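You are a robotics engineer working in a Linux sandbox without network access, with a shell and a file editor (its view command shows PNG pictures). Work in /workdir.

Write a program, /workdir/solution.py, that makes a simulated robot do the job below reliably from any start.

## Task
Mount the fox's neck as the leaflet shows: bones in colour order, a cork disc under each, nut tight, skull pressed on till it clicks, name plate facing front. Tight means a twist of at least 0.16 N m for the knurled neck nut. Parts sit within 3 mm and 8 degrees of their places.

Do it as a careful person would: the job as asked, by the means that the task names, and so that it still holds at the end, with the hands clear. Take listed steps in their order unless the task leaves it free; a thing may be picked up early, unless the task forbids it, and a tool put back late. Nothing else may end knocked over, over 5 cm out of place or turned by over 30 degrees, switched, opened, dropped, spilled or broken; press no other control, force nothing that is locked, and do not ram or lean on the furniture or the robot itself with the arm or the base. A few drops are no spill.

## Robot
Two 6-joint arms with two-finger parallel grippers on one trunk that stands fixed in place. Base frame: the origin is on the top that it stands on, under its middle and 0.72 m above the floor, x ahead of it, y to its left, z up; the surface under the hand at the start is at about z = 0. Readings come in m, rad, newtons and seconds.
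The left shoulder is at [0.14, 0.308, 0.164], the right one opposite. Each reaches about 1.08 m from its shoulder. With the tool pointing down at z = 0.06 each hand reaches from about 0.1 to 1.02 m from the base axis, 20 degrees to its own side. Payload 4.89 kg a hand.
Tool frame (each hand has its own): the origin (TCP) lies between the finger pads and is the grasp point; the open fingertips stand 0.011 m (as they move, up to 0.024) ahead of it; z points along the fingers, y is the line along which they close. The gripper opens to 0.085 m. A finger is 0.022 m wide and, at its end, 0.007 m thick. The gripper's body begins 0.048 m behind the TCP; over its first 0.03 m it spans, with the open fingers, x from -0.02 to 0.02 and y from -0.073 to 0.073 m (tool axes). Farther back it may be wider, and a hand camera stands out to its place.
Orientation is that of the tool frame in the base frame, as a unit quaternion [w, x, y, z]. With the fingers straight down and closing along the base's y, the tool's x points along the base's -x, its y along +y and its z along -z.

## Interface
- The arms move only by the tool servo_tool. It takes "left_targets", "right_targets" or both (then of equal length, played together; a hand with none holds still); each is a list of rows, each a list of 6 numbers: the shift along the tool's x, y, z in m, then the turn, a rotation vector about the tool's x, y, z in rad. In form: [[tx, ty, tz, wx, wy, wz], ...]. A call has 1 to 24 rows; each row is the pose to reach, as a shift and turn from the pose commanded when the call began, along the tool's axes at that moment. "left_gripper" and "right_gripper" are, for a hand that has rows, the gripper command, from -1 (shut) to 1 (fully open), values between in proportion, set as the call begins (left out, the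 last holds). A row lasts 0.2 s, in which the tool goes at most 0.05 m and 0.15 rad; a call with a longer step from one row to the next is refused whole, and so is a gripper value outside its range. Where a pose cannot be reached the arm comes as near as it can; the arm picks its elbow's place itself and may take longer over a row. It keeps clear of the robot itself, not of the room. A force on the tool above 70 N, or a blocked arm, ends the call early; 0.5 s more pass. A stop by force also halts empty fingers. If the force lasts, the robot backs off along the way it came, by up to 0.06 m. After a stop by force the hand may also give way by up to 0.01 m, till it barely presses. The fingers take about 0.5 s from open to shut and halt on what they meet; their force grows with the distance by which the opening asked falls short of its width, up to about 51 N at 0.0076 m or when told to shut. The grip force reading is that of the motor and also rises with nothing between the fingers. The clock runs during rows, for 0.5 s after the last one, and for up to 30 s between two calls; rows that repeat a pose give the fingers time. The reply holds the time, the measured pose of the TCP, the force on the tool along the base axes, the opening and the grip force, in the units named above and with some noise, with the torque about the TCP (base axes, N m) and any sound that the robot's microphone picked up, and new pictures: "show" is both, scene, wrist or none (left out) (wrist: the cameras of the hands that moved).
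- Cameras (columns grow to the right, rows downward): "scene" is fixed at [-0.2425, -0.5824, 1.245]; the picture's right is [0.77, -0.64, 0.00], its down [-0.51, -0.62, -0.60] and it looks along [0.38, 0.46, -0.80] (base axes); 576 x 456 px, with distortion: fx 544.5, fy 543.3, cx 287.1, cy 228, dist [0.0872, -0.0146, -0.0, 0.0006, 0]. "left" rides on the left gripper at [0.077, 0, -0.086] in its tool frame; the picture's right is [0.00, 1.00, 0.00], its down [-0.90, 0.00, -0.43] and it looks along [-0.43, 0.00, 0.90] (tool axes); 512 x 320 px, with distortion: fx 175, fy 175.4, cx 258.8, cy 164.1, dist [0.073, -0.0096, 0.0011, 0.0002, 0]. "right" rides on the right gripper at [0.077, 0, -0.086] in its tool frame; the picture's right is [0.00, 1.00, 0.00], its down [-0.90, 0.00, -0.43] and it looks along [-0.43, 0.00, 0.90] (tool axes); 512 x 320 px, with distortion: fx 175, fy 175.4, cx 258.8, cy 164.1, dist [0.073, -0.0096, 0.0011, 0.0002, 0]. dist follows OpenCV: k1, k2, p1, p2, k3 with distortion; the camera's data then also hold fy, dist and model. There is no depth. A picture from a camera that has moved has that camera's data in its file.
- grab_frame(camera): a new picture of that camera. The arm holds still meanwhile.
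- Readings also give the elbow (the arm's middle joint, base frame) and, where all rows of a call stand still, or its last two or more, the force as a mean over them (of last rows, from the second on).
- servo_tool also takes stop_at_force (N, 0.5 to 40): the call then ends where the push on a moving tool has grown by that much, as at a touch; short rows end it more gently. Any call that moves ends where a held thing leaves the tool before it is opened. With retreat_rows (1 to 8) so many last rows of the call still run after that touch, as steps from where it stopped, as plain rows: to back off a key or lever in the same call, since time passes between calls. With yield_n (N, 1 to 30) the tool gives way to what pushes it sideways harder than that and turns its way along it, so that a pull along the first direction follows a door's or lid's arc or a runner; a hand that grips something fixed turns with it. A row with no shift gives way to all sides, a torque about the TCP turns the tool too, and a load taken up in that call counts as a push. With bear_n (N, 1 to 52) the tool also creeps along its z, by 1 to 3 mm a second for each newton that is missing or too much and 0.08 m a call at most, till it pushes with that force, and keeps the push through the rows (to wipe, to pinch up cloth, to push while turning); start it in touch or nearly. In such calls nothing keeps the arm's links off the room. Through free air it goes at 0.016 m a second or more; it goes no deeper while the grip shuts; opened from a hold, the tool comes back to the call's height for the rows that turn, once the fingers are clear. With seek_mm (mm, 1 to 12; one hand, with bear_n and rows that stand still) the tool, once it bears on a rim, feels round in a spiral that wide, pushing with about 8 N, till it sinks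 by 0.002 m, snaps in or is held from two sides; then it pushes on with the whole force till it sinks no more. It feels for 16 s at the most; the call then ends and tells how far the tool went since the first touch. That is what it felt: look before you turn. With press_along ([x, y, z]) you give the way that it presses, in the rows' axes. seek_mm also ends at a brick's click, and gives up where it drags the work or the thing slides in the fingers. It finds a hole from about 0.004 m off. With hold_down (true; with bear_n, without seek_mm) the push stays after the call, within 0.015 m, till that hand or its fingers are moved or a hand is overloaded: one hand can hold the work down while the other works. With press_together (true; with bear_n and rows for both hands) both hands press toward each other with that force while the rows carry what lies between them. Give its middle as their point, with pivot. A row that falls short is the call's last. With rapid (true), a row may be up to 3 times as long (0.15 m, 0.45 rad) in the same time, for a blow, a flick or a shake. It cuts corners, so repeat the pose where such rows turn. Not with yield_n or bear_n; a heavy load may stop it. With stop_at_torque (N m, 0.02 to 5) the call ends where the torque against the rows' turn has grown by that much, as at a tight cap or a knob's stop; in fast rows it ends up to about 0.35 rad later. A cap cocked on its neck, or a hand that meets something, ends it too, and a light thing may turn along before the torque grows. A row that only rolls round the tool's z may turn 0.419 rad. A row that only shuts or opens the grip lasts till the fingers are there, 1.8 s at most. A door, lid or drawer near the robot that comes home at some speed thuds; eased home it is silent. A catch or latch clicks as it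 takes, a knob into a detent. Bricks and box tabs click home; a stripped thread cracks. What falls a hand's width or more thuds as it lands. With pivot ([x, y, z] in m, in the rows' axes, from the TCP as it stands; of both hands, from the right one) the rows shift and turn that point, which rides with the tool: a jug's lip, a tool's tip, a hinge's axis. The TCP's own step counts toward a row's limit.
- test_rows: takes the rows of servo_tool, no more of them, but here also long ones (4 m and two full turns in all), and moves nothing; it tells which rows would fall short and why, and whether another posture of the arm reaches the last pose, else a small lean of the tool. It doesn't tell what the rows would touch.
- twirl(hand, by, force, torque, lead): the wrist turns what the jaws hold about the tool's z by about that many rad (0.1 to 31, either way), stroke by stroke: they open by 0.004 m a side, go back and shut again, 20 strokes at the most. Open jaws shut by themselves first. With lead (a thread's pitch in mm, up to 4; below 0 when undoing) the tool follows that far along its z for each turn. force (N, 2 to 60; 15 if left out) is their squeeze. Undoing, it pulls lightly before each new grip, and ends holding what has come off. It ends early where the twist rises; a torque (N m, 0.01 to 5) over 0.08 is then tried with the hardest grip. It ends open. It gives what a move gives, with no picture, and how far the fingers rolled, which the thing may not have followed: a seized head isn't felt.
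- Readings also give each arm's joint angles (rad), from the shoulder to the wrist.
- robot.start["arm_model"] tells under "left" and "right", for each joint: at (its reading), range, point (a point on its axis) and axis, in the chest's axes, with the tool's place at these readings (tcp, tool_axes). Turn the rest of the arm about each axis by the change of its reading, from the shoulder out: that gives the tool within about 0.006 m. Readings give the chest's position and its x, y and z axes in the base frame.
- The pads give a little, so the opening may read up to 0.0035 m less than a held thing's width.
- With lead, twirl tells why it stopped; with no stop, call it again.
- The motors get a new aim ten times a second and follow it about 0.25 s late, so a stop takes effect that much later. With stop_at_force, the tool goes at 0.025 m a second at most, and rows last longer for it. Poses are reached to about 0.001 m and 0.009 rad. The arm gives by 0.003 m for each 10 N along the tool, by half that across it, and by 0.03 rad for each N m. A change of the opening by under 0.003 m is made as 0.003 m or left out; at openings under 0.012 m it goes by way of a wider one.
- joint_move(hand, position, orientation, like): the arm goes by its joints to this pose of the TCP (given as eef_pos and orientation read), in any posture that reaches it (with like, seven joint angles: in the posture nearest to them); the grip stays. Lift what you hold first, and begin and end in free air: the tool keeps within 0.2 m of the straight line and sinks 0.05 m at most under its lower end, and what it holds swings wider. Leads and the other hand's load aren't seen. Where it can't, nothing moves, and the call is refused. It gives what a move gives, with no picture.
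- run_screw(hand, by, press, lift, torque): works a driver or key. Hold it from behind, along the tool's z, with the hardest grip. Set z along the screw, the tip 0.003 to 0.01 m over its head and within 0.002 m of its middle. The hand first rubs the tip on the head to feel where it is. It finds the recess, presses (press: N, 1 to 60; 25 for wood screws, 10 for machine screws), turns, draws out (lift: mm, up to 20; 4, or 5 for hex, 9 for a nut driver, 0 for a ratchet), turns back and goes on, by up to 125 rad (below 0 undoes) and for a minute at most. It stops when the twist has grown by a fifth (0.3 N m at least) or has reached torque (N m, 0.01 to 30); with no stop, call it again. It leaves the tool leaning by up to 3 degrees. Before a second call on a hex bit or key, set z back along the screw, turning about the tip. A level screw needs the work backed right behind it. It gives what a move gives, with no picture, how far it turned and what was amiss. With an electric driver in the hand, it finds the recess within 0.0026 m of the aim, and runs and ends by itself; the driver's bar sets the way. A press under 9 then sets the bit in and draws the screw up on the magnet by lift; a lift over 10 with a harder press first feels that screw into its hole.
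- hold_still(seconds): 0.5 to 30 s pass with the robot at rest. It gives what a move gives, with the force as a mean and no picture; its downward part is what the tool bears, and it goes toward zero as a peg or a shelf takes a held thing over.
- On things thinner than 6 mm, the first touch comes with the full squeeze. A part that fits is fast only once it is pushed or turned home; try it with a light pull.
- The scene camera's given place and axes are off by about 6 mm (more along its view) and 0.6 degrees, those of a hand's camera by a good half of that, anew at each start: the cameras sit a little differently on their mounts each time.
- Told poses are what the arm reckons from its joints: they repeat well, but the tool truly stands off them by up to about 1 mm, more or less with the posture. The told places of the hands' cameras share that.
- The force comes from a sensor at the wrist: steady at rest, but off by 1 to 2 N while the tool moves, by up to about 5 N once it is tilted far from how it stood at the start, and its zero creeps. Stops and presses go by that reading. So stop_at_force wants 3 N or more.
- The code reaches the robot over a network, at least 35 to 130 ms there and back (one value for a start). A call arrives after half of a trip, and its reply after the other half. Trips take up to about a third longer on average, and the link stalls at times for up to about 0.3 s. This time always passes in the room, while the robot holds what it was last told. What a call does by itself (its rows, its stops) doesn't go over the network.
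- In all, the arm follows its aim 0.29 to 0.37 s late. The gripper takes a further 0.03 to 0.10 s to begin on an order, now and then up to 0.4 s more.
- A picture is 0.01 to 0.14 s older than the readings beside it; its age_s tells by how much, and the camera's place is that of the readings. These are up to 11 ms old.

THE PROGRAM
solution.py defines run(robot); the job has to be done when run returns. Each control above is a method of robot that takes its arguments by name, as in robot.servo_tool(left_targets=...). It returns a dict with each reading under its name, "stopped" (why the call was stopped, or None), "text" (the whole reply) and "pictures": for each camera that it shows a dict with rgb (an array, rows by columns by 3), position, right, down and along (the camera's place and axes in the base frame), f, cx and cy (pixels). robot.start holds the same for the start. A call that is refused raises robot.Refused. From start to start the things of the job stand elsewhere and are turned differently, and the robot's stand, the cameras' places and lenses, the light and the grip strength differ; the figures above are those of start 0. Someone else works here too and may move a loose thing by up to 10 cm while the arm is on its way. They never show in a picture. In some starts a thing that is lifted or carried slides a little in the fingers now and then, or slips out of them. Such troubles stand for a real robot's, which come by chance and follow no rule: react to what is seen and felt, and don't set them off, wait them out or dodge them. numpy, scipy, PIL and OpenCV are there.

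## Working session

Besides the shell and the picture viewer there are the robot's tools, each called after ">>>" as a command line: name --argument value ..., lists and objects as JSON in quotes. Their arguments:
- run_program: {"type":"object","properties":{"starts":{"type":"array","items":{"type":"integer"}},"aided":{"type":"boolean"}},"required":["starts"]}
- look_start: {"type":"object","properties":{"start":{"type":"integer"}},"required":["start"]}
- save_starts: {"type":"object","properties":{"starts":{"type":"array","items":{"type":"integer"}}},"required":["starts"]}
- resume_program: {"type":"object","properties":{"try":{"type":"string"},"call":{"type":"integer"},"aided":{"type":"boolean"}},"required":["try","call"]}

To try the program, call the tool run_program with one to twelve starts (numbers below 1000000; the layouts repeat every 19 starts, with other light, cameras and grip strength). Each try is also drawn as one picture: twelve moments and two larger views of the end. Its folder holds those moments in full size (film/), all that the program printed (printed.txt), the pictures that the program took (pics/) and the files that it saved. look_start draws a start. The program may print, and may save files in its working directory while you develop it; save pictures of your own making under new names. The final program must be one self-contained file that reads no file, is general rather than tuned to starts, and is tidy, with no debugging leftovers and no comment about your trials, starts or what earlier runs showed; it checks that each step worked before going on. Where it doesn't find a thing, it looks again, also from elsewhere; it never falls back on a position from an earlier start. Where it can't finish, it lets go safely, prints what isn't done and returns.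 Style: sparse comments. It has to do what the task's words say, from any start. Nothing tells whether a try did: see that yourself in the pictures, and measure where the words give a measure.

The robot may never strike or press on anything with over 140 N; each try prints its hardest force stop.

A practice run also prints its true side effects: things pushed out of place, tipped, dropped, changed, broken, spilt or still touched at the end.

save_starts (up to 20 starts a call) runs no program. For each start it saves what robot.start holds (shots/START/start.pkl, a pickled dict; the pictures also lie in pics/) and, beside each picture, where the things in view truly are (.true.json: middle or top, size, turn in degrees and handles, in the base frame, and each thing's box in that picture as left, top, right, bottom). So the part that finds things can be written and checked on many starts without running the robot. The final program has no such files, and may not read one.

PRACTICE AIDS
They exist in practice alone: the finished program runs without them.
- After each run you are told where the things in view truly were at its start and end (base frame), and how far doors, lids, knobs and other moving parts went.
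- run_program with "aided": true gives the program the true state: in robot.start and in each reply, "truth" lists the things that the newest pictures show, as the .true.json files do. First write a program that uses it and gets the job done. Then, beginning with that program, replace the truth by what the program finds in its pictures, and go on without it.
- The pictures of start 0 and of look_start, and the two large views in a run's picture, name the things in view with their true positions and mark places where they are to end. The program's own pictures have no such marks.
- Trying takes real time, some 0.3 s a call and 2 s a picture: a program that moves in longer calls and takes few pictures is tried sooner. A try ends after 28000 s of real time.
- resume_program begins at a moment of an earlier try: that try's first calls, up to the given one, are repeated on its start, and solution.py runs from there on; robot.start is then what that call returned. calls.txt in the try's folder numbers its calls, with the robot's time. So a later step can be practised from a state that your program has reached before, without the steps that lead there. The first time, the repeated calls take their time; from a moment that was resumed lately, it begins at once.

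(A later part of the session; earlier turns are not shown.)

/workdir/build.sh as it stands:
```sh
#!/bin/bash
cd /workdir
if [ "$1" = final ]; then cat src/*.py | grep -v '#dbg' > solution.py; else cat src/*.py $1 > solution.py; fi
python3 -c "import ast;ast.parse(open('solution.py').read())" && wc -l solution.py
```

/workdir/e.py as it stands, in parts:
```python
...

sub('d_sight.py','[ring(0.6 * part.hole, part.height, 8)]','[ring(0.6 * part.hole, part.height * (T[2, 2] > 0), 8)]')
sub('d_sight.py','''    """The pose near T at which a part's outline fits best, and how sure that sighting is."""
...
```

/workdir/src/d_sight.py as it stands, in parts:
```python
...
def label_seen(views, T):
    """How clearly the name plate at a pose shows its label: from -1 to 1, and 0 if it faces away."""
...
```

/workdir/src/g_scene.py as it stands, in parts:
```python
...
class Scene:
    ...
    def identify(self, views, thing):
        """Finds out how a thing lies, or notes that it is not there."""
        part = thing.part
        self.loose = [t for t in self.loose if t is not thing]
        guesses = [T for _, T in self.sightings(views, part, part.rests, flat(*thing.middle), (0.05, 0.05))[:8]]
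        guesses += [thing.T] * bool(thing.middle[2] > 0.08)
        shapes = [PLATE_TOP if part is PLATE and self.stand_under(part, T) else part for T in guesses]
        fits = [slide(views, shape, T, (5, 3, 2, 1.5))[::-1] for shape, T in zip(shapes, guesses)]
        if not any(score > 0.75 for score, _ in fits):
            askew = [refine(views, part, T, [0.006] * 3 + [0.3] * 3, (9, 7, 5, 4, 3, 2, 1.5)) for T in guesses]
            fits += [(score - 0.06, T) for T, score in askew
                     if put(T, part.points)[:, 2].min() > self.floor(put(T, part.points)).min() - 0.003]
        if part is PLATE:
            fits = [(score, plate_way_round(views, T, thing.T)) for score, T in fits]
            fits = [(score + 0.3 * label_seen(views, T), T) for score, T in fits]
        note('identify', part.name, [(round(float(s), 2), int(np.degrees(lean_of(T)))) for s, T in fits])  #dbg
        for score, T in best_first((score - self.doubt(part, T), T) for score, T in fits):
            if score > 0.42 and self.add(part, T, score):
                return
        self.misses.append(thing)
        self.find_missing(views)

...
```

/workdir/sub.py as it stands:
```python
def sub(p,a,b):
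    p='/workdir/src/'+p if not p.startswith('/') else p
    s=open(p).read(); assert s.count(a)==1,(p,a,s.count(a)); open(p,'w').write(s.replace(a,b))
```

```bash
cd /workdir && cat src/k_job.py; cat scen_lib.py scen2.py scen3.py t25.py chk.sh
```

```text
# The job.

TIGHT = 0.18
FIRM = 60
# The skull's top and the underside of its jaw, from its seat, before it has clicked home.
CROWN = np.array([0.003, 0, 0.047])
JAW = np.array([0.09, 0, 0.0045])


class Job(Handler):
    def over_rod(self, yaw):
        return flat(*ROD_FOOT[:2], ROD_LENGTH, yaw)

    def check_plinth(self, arm, views):
        """Calls for a new survey, once for each step, if the plinth does not show where it stood."""
        T, score = slide(views, PLINTH, arm.plinth, (6, 4, 3, 2))
        note('plinth %.2f %.1f' % (score, gap(T, arm.plinth)[0] * 1e3))  #dbg
        if (score < 0.25 or gap(T, arm.plinth)[0] > 0.007) and self.doubted_at != len(self.scene.mounted):
            self.doubted_at = len(self.scene.mounted)
            raise Missed('the plinth is not where it stood')

    def present(self, arm, target):
        """Carries the held part to a pose, and measures there how it lies in the fingers."""
        arm.travel(target @ inv(arm.in_hand))
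        part, views = arm.part, [arm.look()]
        if part is not SKULL:
            self.check_plinth(arm, views)
        spread = [0.003, 0.0007, 0.002, 0.02, 0.05, 0.04 * bool(part.period)]
        if part is NUT:
            spread = [0.002, 0.0007, 0, 0, 0, 0]
        T, score = refine(views, part, arm.part_pose, spread, (6, 4, 2.5, 1.5, 1.5))
        D = inv(arm.part_pose) @ T  #dbg
        note('in hand', part.name, (put(D, part.grip) - part.grip) * 1e3, np.degrees(rotvec(D[:3, :3])), '%.2f' % score)  #dbg
        if score < 0.3 and part not in (PLATE, DISC):
            raise Trouble(f'the {part.name} has shifted in the fingers')
        if score >= 0.3 and not (part is PLATE and gap(T, arm.part_pose)[0] < 0.002):
            arm.in_hand = inv(arm.pose) @ T

    def find_hole(self, arm, target, spacing):
        """Lowers the held part until the rod's tip is in its hole; returns the force in free air."""
        for offset in np.r_[ring(0, 0.004, 1), ring(spacing, 0.004, 6), ring(2 * spacing, 0.004, 12)]:
            over = moved(target, offset)
            arm.move(moved(arm.aim, UP * max(over[2, 3] - arm.part_pose[2, 3], 0)), over @ inv(arm.in_hand), step=0.01)
            arm.settle(over)
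            unloaded = arm.force
            if not arm.feel(-UP * 0.012, 3.5, 0.0012) or arm.part_pose[2, 3] < target[2, 3] - 0.004:
                return unloaded
        raise Missed(f'the {arm.part.name} did not go onto the rod')

    def slide_down(self, arm, height, unloaded, bears):
        """Guides the held part down the rod to a height, giving way to the rod's side push.

        Where it bears on something at that height, it has to be felt to do so.
        """
        stalls, end = 0, height - 0.007 * bears
        while arm.part_pose[2, 3] > end + 0.0012:
            on_taper = arm.part_pose[2, 3] > arm.plinth[2, 3] + SQUARE_LENGTH - 0.006
            way = min(arm.part_pose[2, 3] - height - 0.006, 0.03 if on_taper else 0.06)
            step = 0.002 if on_taper else 0.005
            if way < 0.004:
                way, step = arm.part_pose[2, 3] - end, 0.0015
            if arm.feel(-UP * way, 4 + 1.5 * stalls, step):
                if arm.part_pose[2, 3] < height + 0.004:
                    return
                stalls += 1
                if stalls > 8:
                    raise Trouble(f'the {arm.part.name} sticks on the rod')
            push = (arm.force - unloaded) * [1, 1, 0]
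            if norm(push) > 1.2:
                arm.follow([moved(arm.aim, push / norm(push) * min(0.0002 * norm(push), 0.001))])
        if bears:
            raise Missed(f'nothing was felt under the {arm.part.name}')

    def insert(self, arm, mouth, least, most):
        """Lowers the held part into a close fit, where it has to sink by between two depths."""
        over = moved(mouth, UP * 0.005)
        arm.move(moved(over, UP * 0.015) @ inv(arm.in_hand), over @ inv(arm.in_hand), step=0.01)
        arm.settle(over)
        for radius, force in ((0, 4), (0, 10), (0.002, 4), (0.004, 4), (0, 10)):
            if radius:
                arm.seek(8, radius)
            if not arm.feel(UP * (mouth[2, 3] - most - arm.part_pose[2, 3]), force, 0.0015):
                break
            if arm.part_pose[2, 3] < mouth[2, 3] - least:
                return
        raise Missed(f'the {arm.part.name} did not go into its place')

    def thread(self, arm, part):
        """Slips the collar, a disc or a bone over the rod."""
        self.pick(part)
        tip = arm.plinth @ self.over_rod(self.rod_yaw(arm) - np.pi)
        height = (arm.plinth @ self.scene.seat(part))[2, 3]
        if arm.grasp.T[2, 2] < -0.95:
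            # The rod fits only this far between fingers that point straight down.
            height = max(height + 0.002, tip[2, 3] - 0.06)
        elif part is DISC:
            height += 0.0045
        self.present(arm, moved(tip, UP * 0.03))
        self.slide_down(arm, height, self.find_hole(arm, tip, 0.0015), part is not DISC)

    def set_plate(self, arm):
        seat, plate = self.scene.seat(PLATE), self.whereabouts(PLATE)
        if not plate.upright:
            self.lay_ready(plate)
        self.make_way(arm)
        views = []
        for shift in (0, -0.05):
            arm.travel(arm.plinth @ moved(seat, (shift, 0, 0.06)) @ mounting_grasp(PLATE, 0, 0).T, OPEN)
            views.append(arm.look())
        plinth, share = sight_slot(views, arm.plinth)
        note('slot', put(plinth, SLOT_FLOOR) * 1e3, np.degrees(yaw_of(plinth)), '%.2f' % share)  #dbg
        if share < 0.4:
            raise Missed('the slot was not seen')
        self.pick(PLATE)
        self.present(arm, plinth @ moved(seat, (-0.03, 0, 0.031)))
        self.insert(arm, plinth @ moved(seat, -UP * SLOT_FLOOR[2]), 0.0065, 0.017)

    def set_nut(self, arm):
        self.pick(NUT)
        tip = arm.plinth @ self.over_rod(np.pi)
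        self.present(arm, moved(tip, UP * 0.03))
        self.insert(arm, tip, 0.008, 0.026)

    def touch(self, arm, surface, opening):
        """Feels for a surface with the fingertips; returns how far above its expected pose it is."""
        tool = surface @ pose(UP * fingertip(opening), hand_axes(np.pi, 0))
        arm.travel(moved(tool, UP * 0.035), opening)
        if not arm.feel(-UP * 0.025, 4):
            arm.feel(-UP * 0.02, 4, 0.0015)
        note('touch %.1f' % ((arm.pose[2, 3] - tool[2, 3]) * 1e3))  #dbg
        return arm.pose[2, 3] - tool[2, 3]

    def bears_twist(self, arm):
        """Whether the nut between the fingers resists a slow turn with the twist that is asked for."""
        unloaded = arm.twist
        arm.grip(NUT.width - 0.01)
        for _ in range(25):
            note('twist %.3f' % (arm.twist - unloaded))  #dbg
            if arm.twist - unloaded > TIGHT or not arm.has_part():
                break
            arm.follow([arm.aim @ flat(0, 0, 0, 0.002)])
        tight = arm.twist - unloaded > TIGHT
        arm.grip(arm.grasp.opening)
        return tight

    def tighten(self, arm):
        """Runs the nut down until it is tight, and feels that it is down."""
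        seat = arm.plinth @ self.scene.mounted[-1].T @ flat(0, 0, 0, -np.pi / 2)
        arm.grasp = mounting_grasp(NUT, 0, 0, 0.006)
        working = seat @ arm.grasp.T

        def reach_down():
            arm.travel(moved(working, UP * 0.04), arm.grasp.opening)
            if arm.feel(-UP * 0.04, 4):
                raise Trouble('the fingers did not get round the nut')

        reach_down()
        for _ in range(6):
            stopped = arm.twirl(2, TIGHT + 0.04)
            arm.grip(arm.grasp.opening)
            if stopped and self.bears_twist(arm):
                break
            arm.move(working)
        else:
            raise Trouble('the nut is not tight')
        arm.release()
        if self.touch(arm, moved(seat, UP * NUT.height), 0.013) > 0.003:
            reach_down()
            arm.twirl(-1.5, 1.0)
            arm.release()
            raise Trouble('the nut jammed before it was down')
        arm.withdraw()

    def push(self, arm, force):
        """Pushes down until the skull clicks, the force is reached or the fingers slide; then eases off."""
        touching, unloaded = arm.pose, arm.force[2]
        while not self.clicked and arm.force[2] - unloaded < force and gap(arm.pose, touching)[0] < 0.004:
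            if arm.follow([moved(arm.aim, -UP * 0.002)]):
                break
        arm.follow([arm.pose])

    def prop_snout(self, arm):
        """Puts the shut fingers under the skull's jaw; returns the way back, or None if there is no way."""
        for yaw in (-2.0, -2.1, -1.9):
            shelf = arm.plinth @ self.scene.seat(SKULL) @ pose(JAW, hand_axes(yaw, 1.47)) @ pose((-0.011, 0, -0.008))
            below = moved(shelf, -UP * 0.011)
            beside = below @ pose((0, 0, -0.037))
            if arm.try_travel(beside, 0):
                arm.move(below, shelf, step=0.008)
                return below, beside
        return None

    def press_skull(self, arm, helper):
        """Sets the skull on the rod and presses it until it clicks."""
        self.pick(SKULL)
        self.clicked = False
        tip, seat = arm.plinth @ self.over_rod(np.pi / 2), arm.plinth @ self.scene.seat(SKULL)
        self.present(arm, moved(tip, UP * 0.035))
        self.slide_down(arm, seat[2, 3] + 0.002, self.find_hole(arm, tip, 0.001), True)
        note('seated skull', (arm.part_pose - seat)[:3, 3] * 1e3)  #dbg
        self.snap(arm, helper, seat)  #dbg
    def snap(self, arm, helper, seat):  #dbg
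        arm.grip(0)
        self.push(arm, 0.35 * arm.reading('grip_force'))
        skull, arm.part = Thing(SKULL, seat, 0), None
        self.scene.loose.append(skull)
        # A harder push may slide the pads, and the loose skull nods forward unless its snout is propped.
        way_back = not self.clicked and self.prop_snout(helper)
        if way_back:
            arm.release()
            helper.look()  #dbg
            if abs(self.touch(arm, seat @ pose(CROWN), 0)) < 0.007:
                self.push(arm, FIRM)
            helper.look()  #dbg
            arm.withdraw()
            helper.move(*way_back, step=0.01)
        else:
            self.push(arm, FIRM)
            arm.release()
        if not self.clicked:
            raise Trouble('the skull did not click')
        self.scene.loose.remove(skull)
        self.scene.mount(SKULL)

    def confirm(self, views):
        """Makes sure that the part mounted last sits in its place; if not, it counts as loose again."""
        last = self.scene.mounted[-1]
        seat = Thing(last.part, self.scene.plinth @ last.T)

        def sits(thing):
            return thing and np.less(gap(thing.T, seat.T), (0.01, 0.1)).all()

        if views and sits(self.scene.sight_last(views)):
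            return
        views = self.look_round(seat.middle)
        seen = self.scene.sight_last(views)
        if sits(seen):
            return
        self.scene.mounted.pop()
        if seen:
            self.scene.loose.append(seen)
            raise Trouble(f'the {last.part.name} sits askew')
        self.scene.identify(views, seat)
        raise Missed(f'the {last.part.name} is not in its place')

    def mount(self, number):
        part, views = STEPS[number], []
        arm = self.arm_for(part)
        if part is SKULL:
            return self.press_skull(arm, self.right)
        if len(self.scene.mounted) == number:
            if part is PLATE:
                self.set_plate(arm)
            elif part is NUT:
                self.set_nut(arm)
            else:
                self.thread(arm, part)
            note('seated', part.name, (arm.part_pose - arm.plinth @ self.scene.seat(part))[:3, 3] * 1e3)  #dbg
            self.scene.mount(part)
            arm.release()
            if part is not PLATE:
                views = [arm.look()]
        self.confirm(views)
        if part is NUT:
            self.make_way(arm)
            self.tighten(arm)

    def attempt(self, name, action, *arguments):
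        """Runs an action; returns the trouble that it met, if any."""
        try:
            action(*arguments)
        except Exception as trouble:
            print(f'{name}: {trouble}')
            note('TROUBLE', trouble, '' if isinstance(trouble, Trouble) else traceback.format_exc())  #dbg
            return trouble
        return None

    def persist(self, number):
        """Mounts one part, in several tries if need be; returns whether it is done."""
        name, measured = STEPS[number].name, number > 0
        for _ in range(7):
            note('STEP', number, name); keep_state(self, number)  #dbg
            if not any(arm.part for arm in self.arms):
                measured = measured or not self.attempt('survey', self.prepare)
                if measured:
                    trouble = self.attempt(name, self.mount, number)
                    if not trouble:
                        return True
                    measured = not isinstance(trouble, Missed)
            self.attempt('freeing the hands', self.recover)
        return False

    def run(self):
        for number in range(len(STEPS)):
            if not self.persist(number):
                print('Not done:', ', '.join(part.name for part in STEPS[number:]))
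                break
        else:
            print('Done.')
        for arm in self.arms:
            if arm.part:
                self.attempt('letting go', self.set_down, arm, arm.part_pose[2, 3] - BOARD_TOP)
            self.attempt('parking', self.park, arm)


def run(robot):
    Job(robot).run()


class Proxy:
    def __init__(self, robot, n):
        self.robot = robot
        self.start = dict(pickle.load(open(f'/workdir/shots/{n}/start.pkl', 'rb')), **{k: v for k, v in robot.start.items() if k != 'arm_model'})
    def __getattr__(self, k): return getattr(self.robot, k)
def restore(robot, n, path):
    J = Job(Proxy(robot, n)); d = pickle.load(open('/workdir/runs/' + path, 'rb')); s = J.scene
    s.board, s.plinth = d['board'], d['plinth']; P = {p.name: p for p in STEPS}
    for k in ('loose', 'stands', 'mounted'): setattr(s, k, [Thing(P[a], T) for a, T in d[k]])
    for a, x in zip(J.arms, d['arms']): a.mount, a.board_colour, a.plinth = x['mount'], x['board_colour'], x['plinth']
    return J
def side_view(J):
    for x, y, z, yaw, tilt in [(x, 0.03, z, yaw, t) for t, z in ((1.5, 0.27), (1.35, 0.29), (1.2, 0.32), (1.0, 0.36)) for x in (0.15, 0.13, 0.18) for yaw in (0, -0.3, -0.6)]:
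        if J.right.try_travel(J.scene.plinth @ flat(*ROD_FOOT) @ camera_at((x, y, z), yaw, tilt), OPEN):
            note('side', x, y, z, yaw, tilt); return True
def tq(arm): note('      torque', arm.reading('wrist_torque') * 1e3, 'grip', arm.reading('grip_force'))
def restore_view(robot, layout, run, n):
    J = Job(Proxy(robot, layout)); ld = lambda k: pickle.load(open(f'/workdir/runs/{run}/v{k:03d}.pkl', 'rb')); d = ld(n)['scene']; s = J.scene
    s.board, s.plinth = d['board'], d['plinth']; P = {p.name: p for p in STEPS}
    for k in ('loose', 'stands', 'mounted', 'misses'): setattr(s, k, [Thing(P[a], T, u) for a, T, u in d[k]])
    for a in J.arms:
        x = next(v for v in map(ld, range(n, n + 40)) if v['hand'] == a.side)
        a.mount, a.board_colour, a.plinth = x['mount'], x['colour'], x['plinth']; a.opening = min(float(a.reading('gripper_width')), OPEN)
    return J
def run(robot):
    J = restore_view(robot, 13, '027_start108', 35)
    for n in (1, 2, 3):
        if not J.persist(n): break
    [J.attempt("park", J.park, a) for a in J.arms]


import os
PLANS = [
 ('collar', 'disc2', 'purple', 'nut', '~teal'),
 ('name', 'disc5', 'pink', '~nut'),
 ('disc1', 'blue', 'red', 'skull', '~collar'),
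 ('collar', 'teal', 'disc8', 'nut', '~red'),
 ('name', 'green', 'disc3', '~purple'),
 ('yellow', 'orange', 'disc4', 'disc6', 'skull', '~pink'),
 ('collar', 'purple', 'disc7', 'nut', '~plinth'),
 ('name', 'blue', 'skull', '~yellow'),
 ('disc1', 'disc2', 'teal', 'red', '~nut'),
 ('green', 'pink', 'nut', 'skull', '~collar'),
 ('name', 'collar', 'disc8', '~orange'),
 ('yellow', 'purple', 'disc5', 'nut', '~plinth'),
]
_send, _take, _persist = Arm.send, Handler.take, Job.persist
Arm.drop_in = None
def send(self, poses, opening=None, **options):
    if self.part and self.drop_in is not None and not options:
        if self.drop_in < len(poses):
            k, self.drop_in = self.drop_in, None
            if k: _send(self, poses[:k], opening)
            closed, part, self.part = self.opening, self.part, None
            note('DROP', part.name, self.part_pose[:3, 3] * 1e3)
            _send(self, poses[k:k + 2], min(self.grasp.width + 0.008, OPEN))
            T = self.part_pose
            _send(self, [self.aim] * 2, closed)
            self.cell.scene.note_slip(part, T)
            raise Trouble('it slipped out of the fingers')
        self.drop_in -= len(poses)
    return _send(self, poses, opening, **options)
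def key_of(J, part):
    return 'disc%d' % (1 + sum(t.part is DISC for t in J.scene.mounted)) if part is DISC else part.name.split()[0]
def take(self, thing, arm, grasp):
    key = key_of(self, thing.part); arm.drop_in = None
    if key in self.plan: arm.drop_in = int(self.rng.integers(3, 8) if self.rng.random() < 0.5 else self.rng.integers(8, 20))
    done = _take(self, thing, arm, grasp) if key not in self.plan else take_once(self, thing, arm, grasp, key)
    return done
def take_once(self, thing, arm, grasp, key):
    self.plan.remove(key); done = _take(self, thing, arm, grasp)
    if not done: self.plan.append(key); arm.drop_in = None
    return done
def persist(self, number):
    part = STEPS[number]; key = '~' + key_of(self, part); s = self.scene
    if key in self.plan and number: stale(self, part, key)
    if '~plinth' in self.plan and number == 4:
        self.plan.remove('~plinth'); D = flat(*self.rng.uniform(-0.03, 0.03, 2), 0, self.rng.uniform(-0.1, 0.1))
        s.plinth = s.plinth @ D; note('STALE plinth', D[:2, 3] * 1e3)
        for a in self.arms: a.plinth = a.plinth @ D
    return _persist(self, number)
def stale(self, part, key):
    self.plan.remove(key); s = self.scene
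    for t in s.of_kind(part):
        for _ in range(300):
            a = self.rng.uniform(0, 7); T = moved(t.T, np.r_[np.cos(a), np.sin(a), 0] * self.rng.uniform(0.04, 0.1)) @ flat(0, 0, 0, self.rng.uniform(-0.5, 0.5))
            if covers(s.board, BOARD_HALF - 0.02, T[:3, 3]) and s.obstacles([t]).distance(carried(T, part_balls(part))) > 0.008:
                note('STALE', part.name, t.T[:3, 3] * 1e3, T[:3, 3] * 1e3); t.T = T; break
_prepare = Cell.prepare
def prepare(self):
    _prepare(self)
    if '~collar' in self.plan: stale(self, COLLAR, '~collar')
Arm.send, Handler.take, Job.persist, Cell.prepare = send, take, persist, prepare
def run(robot):
    n = None
    for i in range(99):
        try: os.mkdir(f'/workdir/scen_slots/{i}'); n = i; break
        except FileExistsError: pass
        except OSError: break
    seed = int(abs(robot.start['right_eef_pos'][0]) * 1e4 + abs(robot.start['right_eef_pos'][2]) * 1e7)
    if n is None: n = seed
    J = Job(robot); J.plan = list(PLANS[n % len(PLANS)]); J.rng = np.random.default_rng(seed + n); note('SCENARIO', n, J.plan)
    J.run()
from t8 import *
import dev,sys,glob
out=[]
dev.note=lambda *a: out.append(a)
ims=[]
for d in sorted(glob.glob('runs/02[78]*')):
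    run=d[5:]; sets=views_before(run,'identify name plate',3)
    if run=='028_start108': sets=[[1,2,3]]+sets[:12]
    for ns in sets:
        V=[vs(run,n) for n in ns]; sc=scene_at(run,ns[-1]); sc.misses=[]; sc.mounted=[t for t in sc.mounted if t.part is not PLATE]; sc.loose=[t for t in sc.loose if t.part is not PLATE]
        A=sum(np.eye(3)-np.outer(v.tool[:3,2],v.tool[:3,2]) for v in V)+1e-4*np.diag([0,0,1]); b=sum((np.eye(3)-np.outer(v.tool[:3,2],v.tool[:3,2]))@v.tool[:3,3] for v in V); p=np.linalg.solve(A,b)
        out.clear(); sc.identify(V,Thing(PLATE,flat(p[0],p[1],.009,np.pi/2),0))
        f=sc.of_kind(PLATE); print(run[-3:],ns[0],(p[:2]*1e3).round(),sorted(out[0][2])[::-1][:3],f and (f[0].T[:3,3]*1e3).round())
        if f: ims+=[draw(v,PLATE,f[0].T,45,2,f'{run[-3:]} {ns[0]}',1.6) for v in V]
tile('c',ims,9)
#!/bin/bash
for r in runs/$1_start*; do f=$r/log.txt
echo "${r##*start}: snap $(grep -c 'heard.*snap' $f) thud $(grep -c 'heard.*thud' $f) crack $(grep -c 'crack' $f) short $(grep -c SHORT $f) ready $(grep -c 'lay ready' $f) | $(grep '^twist' $f | cut -d' ' -f2- | tr '\n' '>') $(grep '^touch' $f | cut -d' ' -f2 | tr '\n' ' ')| click $(grep 'heard.*snap' $f | sed -e 's/.*\([PT]\) \[.*F \[\([^]]*\)\].*/\1 \2/' | awk '{print $1,$NF}') | $(grep TROUBLE $f | cut -c9-50 | uniq | head -4 | tr '\n' ';')"
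done
```

```bash
cd /workdir && grep -h "identify name plate" runs/0*/log.txt | cut -c1-160 | head -30; echo; grep -h "found name plate" runs/0*/log.txt | grep -v "lean 0 " | head -30; (time python3 t25.py) 2>&1 | head -30
```

```text
identify name plate [(0.54, 0), (0.47, 0), (0.36, 0), (0.37, 90), (0.15, 90), (0.32, 90), (0.31, 90), (0.32, 90), (0.5, 0), (0.5, 1)]
identify name plate [(0.52, 0), (0.45, 0), (0.38, 90), (0.24, 90), (0.3, 90), (0.34, 90), (0.29, 90), (0.32, 90), (0.49, 0), (0.29, 65), (0.29, 65)]
identify name plate [(0.49, 0), (0.43, 0), (0.34, 0), (0.23, 0), (0.25, 90), (0.31, 90), (0.31, 90), (0.32, 90), (0.52, 7), (0.52, 6), (0.28, 67)]
identify name plate [(0.8, 90), (0.8, 90), (0.29, 0), (0.43, 90), (0.22, 0), (0.21, 0), (0.12, 0)]
identify name plate [(0.68, 90), (0.68, 90), (0.22, 0), (0.31, 0), (0.25, 0), (0.61, 89), (0.61, 90), (0.26, 4)]
identify name plate [(0.48, 0), (0.38, 0), (0.43, 0), (0.23, 90), (0.37, 90), (0.24, 90), (0.36, 90), (0.24, 90), (0.38, 1)]
identify name plate [(0.43, 0), (0.31, 0), (0.3, 0), (0.24, 90), (0.24, 90), (0.32, 90), (0.36, 90), (0.35, 90), (0.29, 2), (0.31, 1), (0.3, 97), (0.3, 82)]
identify name plate [(0.43, 0), (0.3, 0), (0.24, 90), (0.25, 90), (0.33, 90), (0.39, 90), (0.2, 0), (0.36, 90), (0.54, 7), (0.29, 1), (0.27, 79), (0.27, 96), (-
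identify name plate [(0.71, 90), (0.51, 90), (0.71, 90), (0.34, 90), (0.32, 0), (0.27, 0), (0.14, 0), (0.26, 90), (0.64, 90), (0.65, 89), (0.64, 89), (0.64, 90)
identify name plate [(0.34, 90), (0.6, 90), (0.6, 90), (0.24, 0), (0.36, 0), (0.38, 0), (0.21, 0), (0.05, 90), (0.54, 92), (0.54, 87), (0.54, 92), (0.32, 13)]
identify name plate [(0.49, 0), (0.45, 0), (0.27, 0), (0.29, 90), (0.31, 90), (0.33, 90), (0.24, 90), (0.2, 90), (0.47, 3), (0.47, 3), (0.25, 9), (0.28, 123)]
identify name plate []
identify name plate [(0.3, 0), (0.33, 0), (0.33, 90), (0.33, 90), (0.36, 0), (0.29, 90), (0.37, 90), (0.25, 0), (0.16, 14), (0.22, 99), (-0.06, 107)]
identify name plate [(0.32, 90), (0.31, 0), (0.35, 90), (0.25, 0), (0.26, 90), (0.3, 90), (0.35, 90), (0.27, 0), (0.26, 89), (0.29, 94), (0.24, 1)]
identify name plate [(0.3, 0), (0.44, 0), (0.32, 90), (0.26, 90), (0.17, 0), (0.26, 90), (0.25, 90), (0.15, 0), (0.32, 20), (0.33, 95), (0.1, 0), (0.21, 80), (0
identify name plate []
identify name plate []
identify name plate [(0.23, 0), (0.33, 90), (0.35, 90), (0.35, 90), (0.24, 0), (0.18, 0), (0.26, 0), (0.18, 0)]
identify name plate [(0.5, 0), (0.34, 0), (0.29, 0), (0.29, 90), (0.37, 90), (0.37, 90), (0.19, 0), (0.25, 90), (0.14, 14), (0.06, 76), (0.11, 100), (0.26, 12),
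identify name plate [(0.35, 0), (0.32, 0), (0.29, 0), (0.27, 90), (0.28, 90), (0.2, 0), (0.22, 8), (0.29, 59), (0.13, 14)]
identify name plate [(0.43, 0), (0.46, 0), (0.43, 0), (0.46, 0), (0.39, 0), (0.28, 90), (0.25, 90), (0.24, 90), (0.26, 22), (0.27, 21), (0.39, 3), (0.34, 2), (0
identify name plate [(0.43, 0), (0.18, 0), (0.35, 90), (0.33, 90), (0.32, 90), (0.28, 90), (0.24, 90), (0.31, 90), (0.28, 27), (0.37, 46), (0.2, 91)]
identify name plate [(0.46, 0), (0.45, 0), (0.1, 0), (0.12, 0), (0.36, 90), (0.36, 90), (0.31, 90), (0.25, 90), (0.12, 7), (0.32, 21), (0.23, 92)]
identify name plate [(0.45, 0), (0.12, 0), (0.37, 90), (0.36, 90), (0.33, 90), (0.31, 90), (0.34, 90), (0.24, 90), (0.24, 30), (0.29, 29), (0.19, 96)]
identify name plate [(0.43, 0), (0.36, 0), (0.13, 0), (0.35, 90), (0.34, 90), (0.35, 90), (0.3, 90), (0.23, 90), (0.16, 5), (0.27, 80), (0.21, 103)]

found name plate [195.5 110.5  48.2] yaw -90 lean 173 sure 0.52
found name plate [212.8 -69.3  11.5] yaw 140 lean 90 sure 0.80
found name plate [358.2 -74.5  11.5] yaw -17 lean 90 sure 0.68
found name plate [216.9 110.9   6.5] yaw 90 lean 8 sure 0.54
found name plate [451.2  56.4  11.5] yaw 90 lean 90 sure 0.71
found name plate [462.8  62.9  11.5] yaw -180 lean 90 sure 0.60
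104 21 [192. 110.] [(0.74, 0), (0.68, 3), (0.68, 3)] [192. 110.  14.]
108 1 [246. 110.] [(0.82, 0), (0.66, 10), (0.41, 90)] [224. 110.   9.]
108 18 [ 374. -309.] [] []
108 21 [212. 113.] [(0.52, 0), (0.45, 90), (0.45, 90)] [219. 111.   9.]
108 24 [137. 378.] [(0.35, 90), (0.35, 90), (0.34, 90)] []
108 31 [246. 111.] [(0.7, 0), (0.46, 0), (0.44, 20)] [223. 110.   9.]
108 34 [ 372. -298.] [(0.42, 90)] [ 372. -294.   12.]
108 37 [ 375. -311.] [] []
108 44 [ 131. -407.] [(0.35, 90), (0.33, 90), (0.25, 0)] []
108 47 [216. 110.] [(0.78, 0), (0.51, 180), (0.4, 0)] [223. 110.   9.]
108 50 [264.   3.] [(0.34, 0), (0.29, 90), (0.29, 59)] []
108 57 [353. 148.] [(0.28, 90), (0.28, 90), (0.25, 90)] []
108 62 [354.  78.] [(0.43, 0), (0.36, 90), (0.34, 90)] [356.  54.   9.]
108 70 [352.  54.] [(0.47, 0), (0.35, 90), (0.35, 90)] [355.  57.   9.]

real	0m38.433s
user	0m38.490s
sys	0m0.068s
```

```bash
cd /workdir && python3 - <<'E'
from sub import sub
sub('d_sight.py' if False else 'g_scene.py', "fits = [(score + 0.3 * label_seen(views, T), T) for score, T in fits]", "fits = [(score + 0.3 * label_seen(views, T) - 0.07, T) for score, T in fits]")
E
grep -n "0.07, T" src/g_scene.py; ./build.sh "scen_lib.py scen2.py"
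```

```text
187:            fits = [(score + 0.3 * label_seen(views, T) - 0.07, T) for score, T in fits]
2029 solution.py
```

>>> resume_program --try "027_start108" --call 187 --aided true

```text
start 108: the program ran to its end; ended at 649 s after 145 calls; force stops 0; side effects: none; picture: runs/029_start108/film.png
truly, at the start (base frame, m): slate plinth middle [0.29, 0.11, 0.126], turned -90.0 degrees; wooden collar middle [0.333, 0.4, 0.018], turned -108.0 degrees; cork disc middle [0.22, 0.275, 0.02], turned -90.0 degrees; purple neck bone middle [0.367, -0.401, 0.018], turned -90.0 degrees; cork disc middle [0.22, 0.335, 0.02], turned -90.0 degrees; blue neck bone middle [0.291, -0.308, 0.018], turned -90.0 degrees; cork disc middle [0.22, 0.395, 0.02], turned -90.0 degrees; teal neck bone middle [0.443, -0.305, 0.018], turned -90.0 degrees; cork disc middle [0.28, 0.275, 0.02], turned -90.0 degrees; green neck bone middle [0.215, -0.303, 0.018], turned -90.0 degrees; cork disc middle [0.28, 0.335, 0.02], turned -90.0 degrees; yellow neck bone middle [0.373, -0.312, 0.018], turned -10.0 degrees; cork disc middle [0.28, 0.395, 0.02], turned -90.0 degrees; orange neck bone middle [0.215, -0.389, 0.018], turned -90.0 degrees; cork disc middle [0.34, 0.275, 0.02], turned -90.0 degrees; red neck bone middle [0.215, -0.206, 0.018], turned -90.0 degrees
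truly, at the end (base frame, m): slate plinth middle [0.29, 0.11, 0.126], turned -90.0 degrees; wooden collar middle [0.301, 0.08, 0.042], turned -88.0 degrees; cork disc middle [0.22, 0.275, 0.02], turned -90.0 degrees; purple neck bone middle [0.301, 0.057, 0.064], turned -90.0 degrees; blue neck bone middle [0.291, -0.308, 0.018], turned -90.0 degrees; cork disc middle [0.22, 0.395, 0.02], turned -90.0 degrees; teal neck bone middle [0.443, -0.305, 0.018], turned -90.0 degrees; cork disc middle [0.28, 0.275, 0.02], turned -90.0 degrees; green neck bone middle [0.215, -0.303, 0.018], turned -90.0 degrees; cork disc middle [0.28, 0.335, 0.02], turned -90.0 degrees; yellow neck bone middle [0.373, -0.312, 0.018], turned -10.0 degrees; cork disc middle [0.28, 0.395, 0.02], turned -90.0 degrees; orange neck bone middle [0.215, -0.389, 0.018], turned -90.0 degrees; cork disc middle [0.34, 0.275, 0.02], turned -90.0 degrees; red neck bone middle [0.215, -0.206, 0.018], turned -90.0 degrees; cork disc middle [0.3, 0.08, 0.053], turned -54.0 degrees
name plate: the name plate is not in its place
```

```bash
cd /workdir && grep -v '^ *[0-9.]* [lr] ' runs/029_start108/log.txt | grep -v 'settle\|view' | cut -c1-200 | head -70
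```

```text
STEP 1 name plate
label at seat -0.46
sight name plate 3 [ 1.3  0.1 -1.5] [ 0.   0.  -0.1] 0.19
identify name plate [(0.68, 0), (0.27, 0), (0.43, 0), (0.14, 90), (0.2, 180), (0.14, 90), (0.18, 90), (0.04, 90), (0.35, 19), (-0.0, 9), (0.07, 84), (0.02, 2), (0.08, 84)]
found name plate [223.6 110.    9. ] yaw 89 lean 0 sure 0.68
TROUBLE the name plate is not in its place 
STEP 1 name plate
board [330.   2.   9.] plinth [(0.82, array([284.7, 111.8])), (0.15, array([ 246.8, -313.3]))]
calibrated right [ 0.1 -1.7 -0.3  0.4  6.8 -3.4] [299.9  79.9  33. ] 0.83
calibrated left [ -0.4  -6.3   4.2  -9.8   1.4 -10.6] [299.8  79.9  32.9] 0.72
slot [246.3 110.4  23.9] -0.1352177380251703 0.95
lay ready name plate left of 9 width 56.0
measured closely 0.81
take name plate [224.1 110.1   9. ] [ 0.  0. 90.] yaw 0.00 tilt 0.05
put down name plate [ 330. -120.    9.] yaw 90 lean 0
detour 3 [ 323.  -120.   100.5]
identify name plate [(0.78, 0), (0.31, 90), (0.25, 90), (0.38, 84)]
found name plate [ 329.7 -120.5    9. ] yaw 90 lean 0 sure 0.78
measured closely 0.55
take name plate [ 330.  -119.9    9. ] [ 0.   0.  90.1] yaw -1.57 tilt 0.00
detour 3 [216.3 122.4  95.3]
plinth 0.90 0.9
in hand name plate [-0.9  0.  -0.3] [ 0.1 -0.5  0.1] 0.77
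seated name plate [0.7 0.3 0.1]
label at seat 0.85
STEP 2 cork disc
take cork disc [339.9 335.3  18. ] [0. 0. 0.] yaw 0.34 tilt 0.87
plinth 0.84 0.3
in hand cork disc [-0.3  0.  -0.1] [-0. -0. -0.] 0.59
seated cork disc [0.1 0.1 4.3]
cork 1.00 0.71
STEP 3 purple bone
take purple bone [ 366.3 -378.6    9. ] [  0.    0.  -89.4] yaw 1.58 tilt 0.87
plinth 0.76 1.1
in hand purple bone [ 0.4 -0.3 -0.1] [ 0.   0.3 -0.9] 0.75
seated purple bone [ 0.  -0.3 -0.1]
sight purple bone 1 [ 0.1 -0.4  0.2] [0.  0.  1.5] 0.58
```

View /workdir/runs/029_start108/film.png

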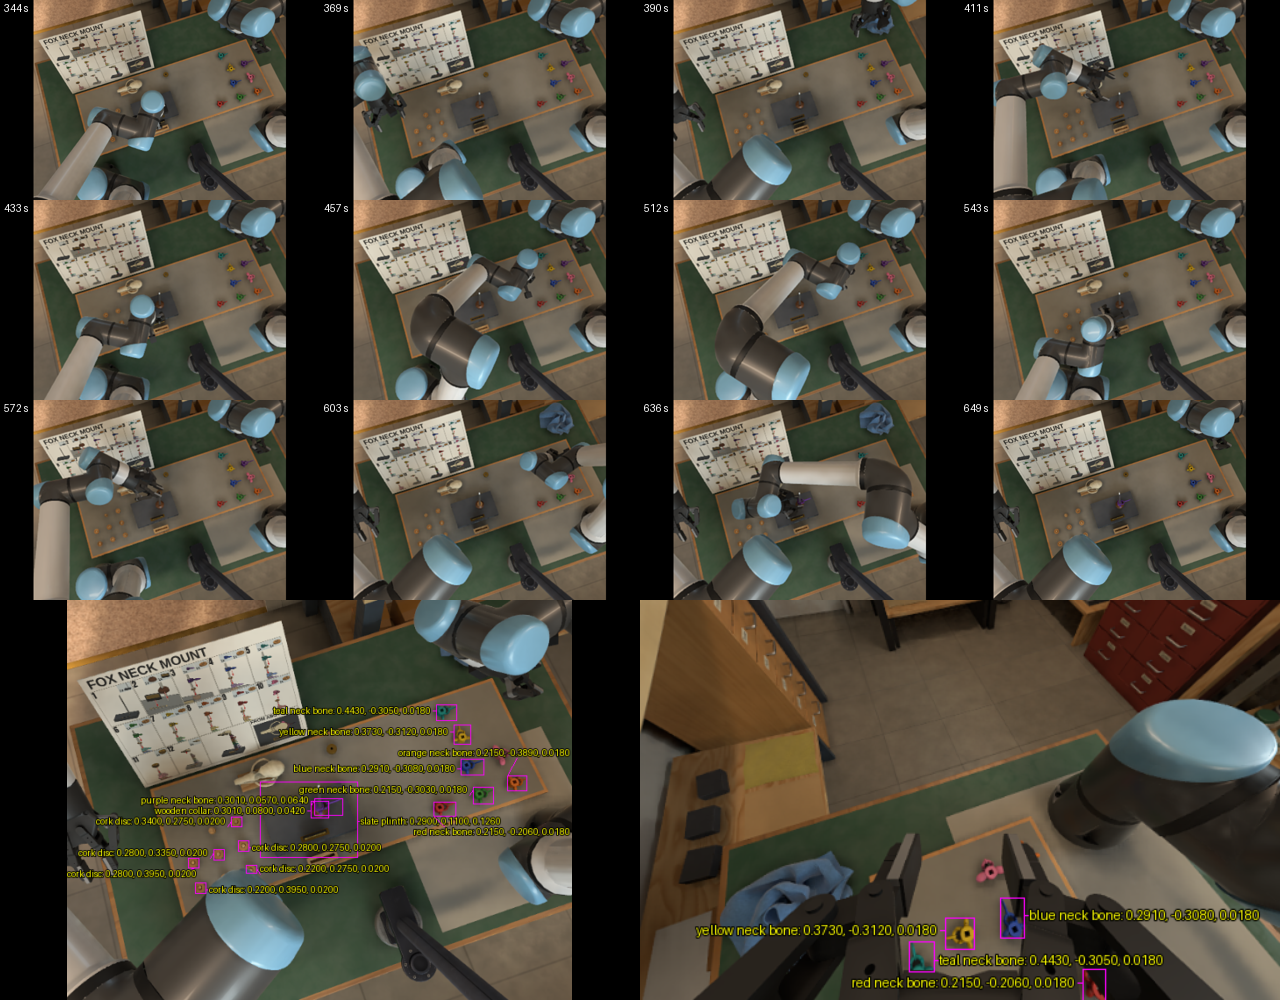

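```bash
cd /workdir && ./build.sh && cp -r src src_030
```

```text
1998 solution.py
```

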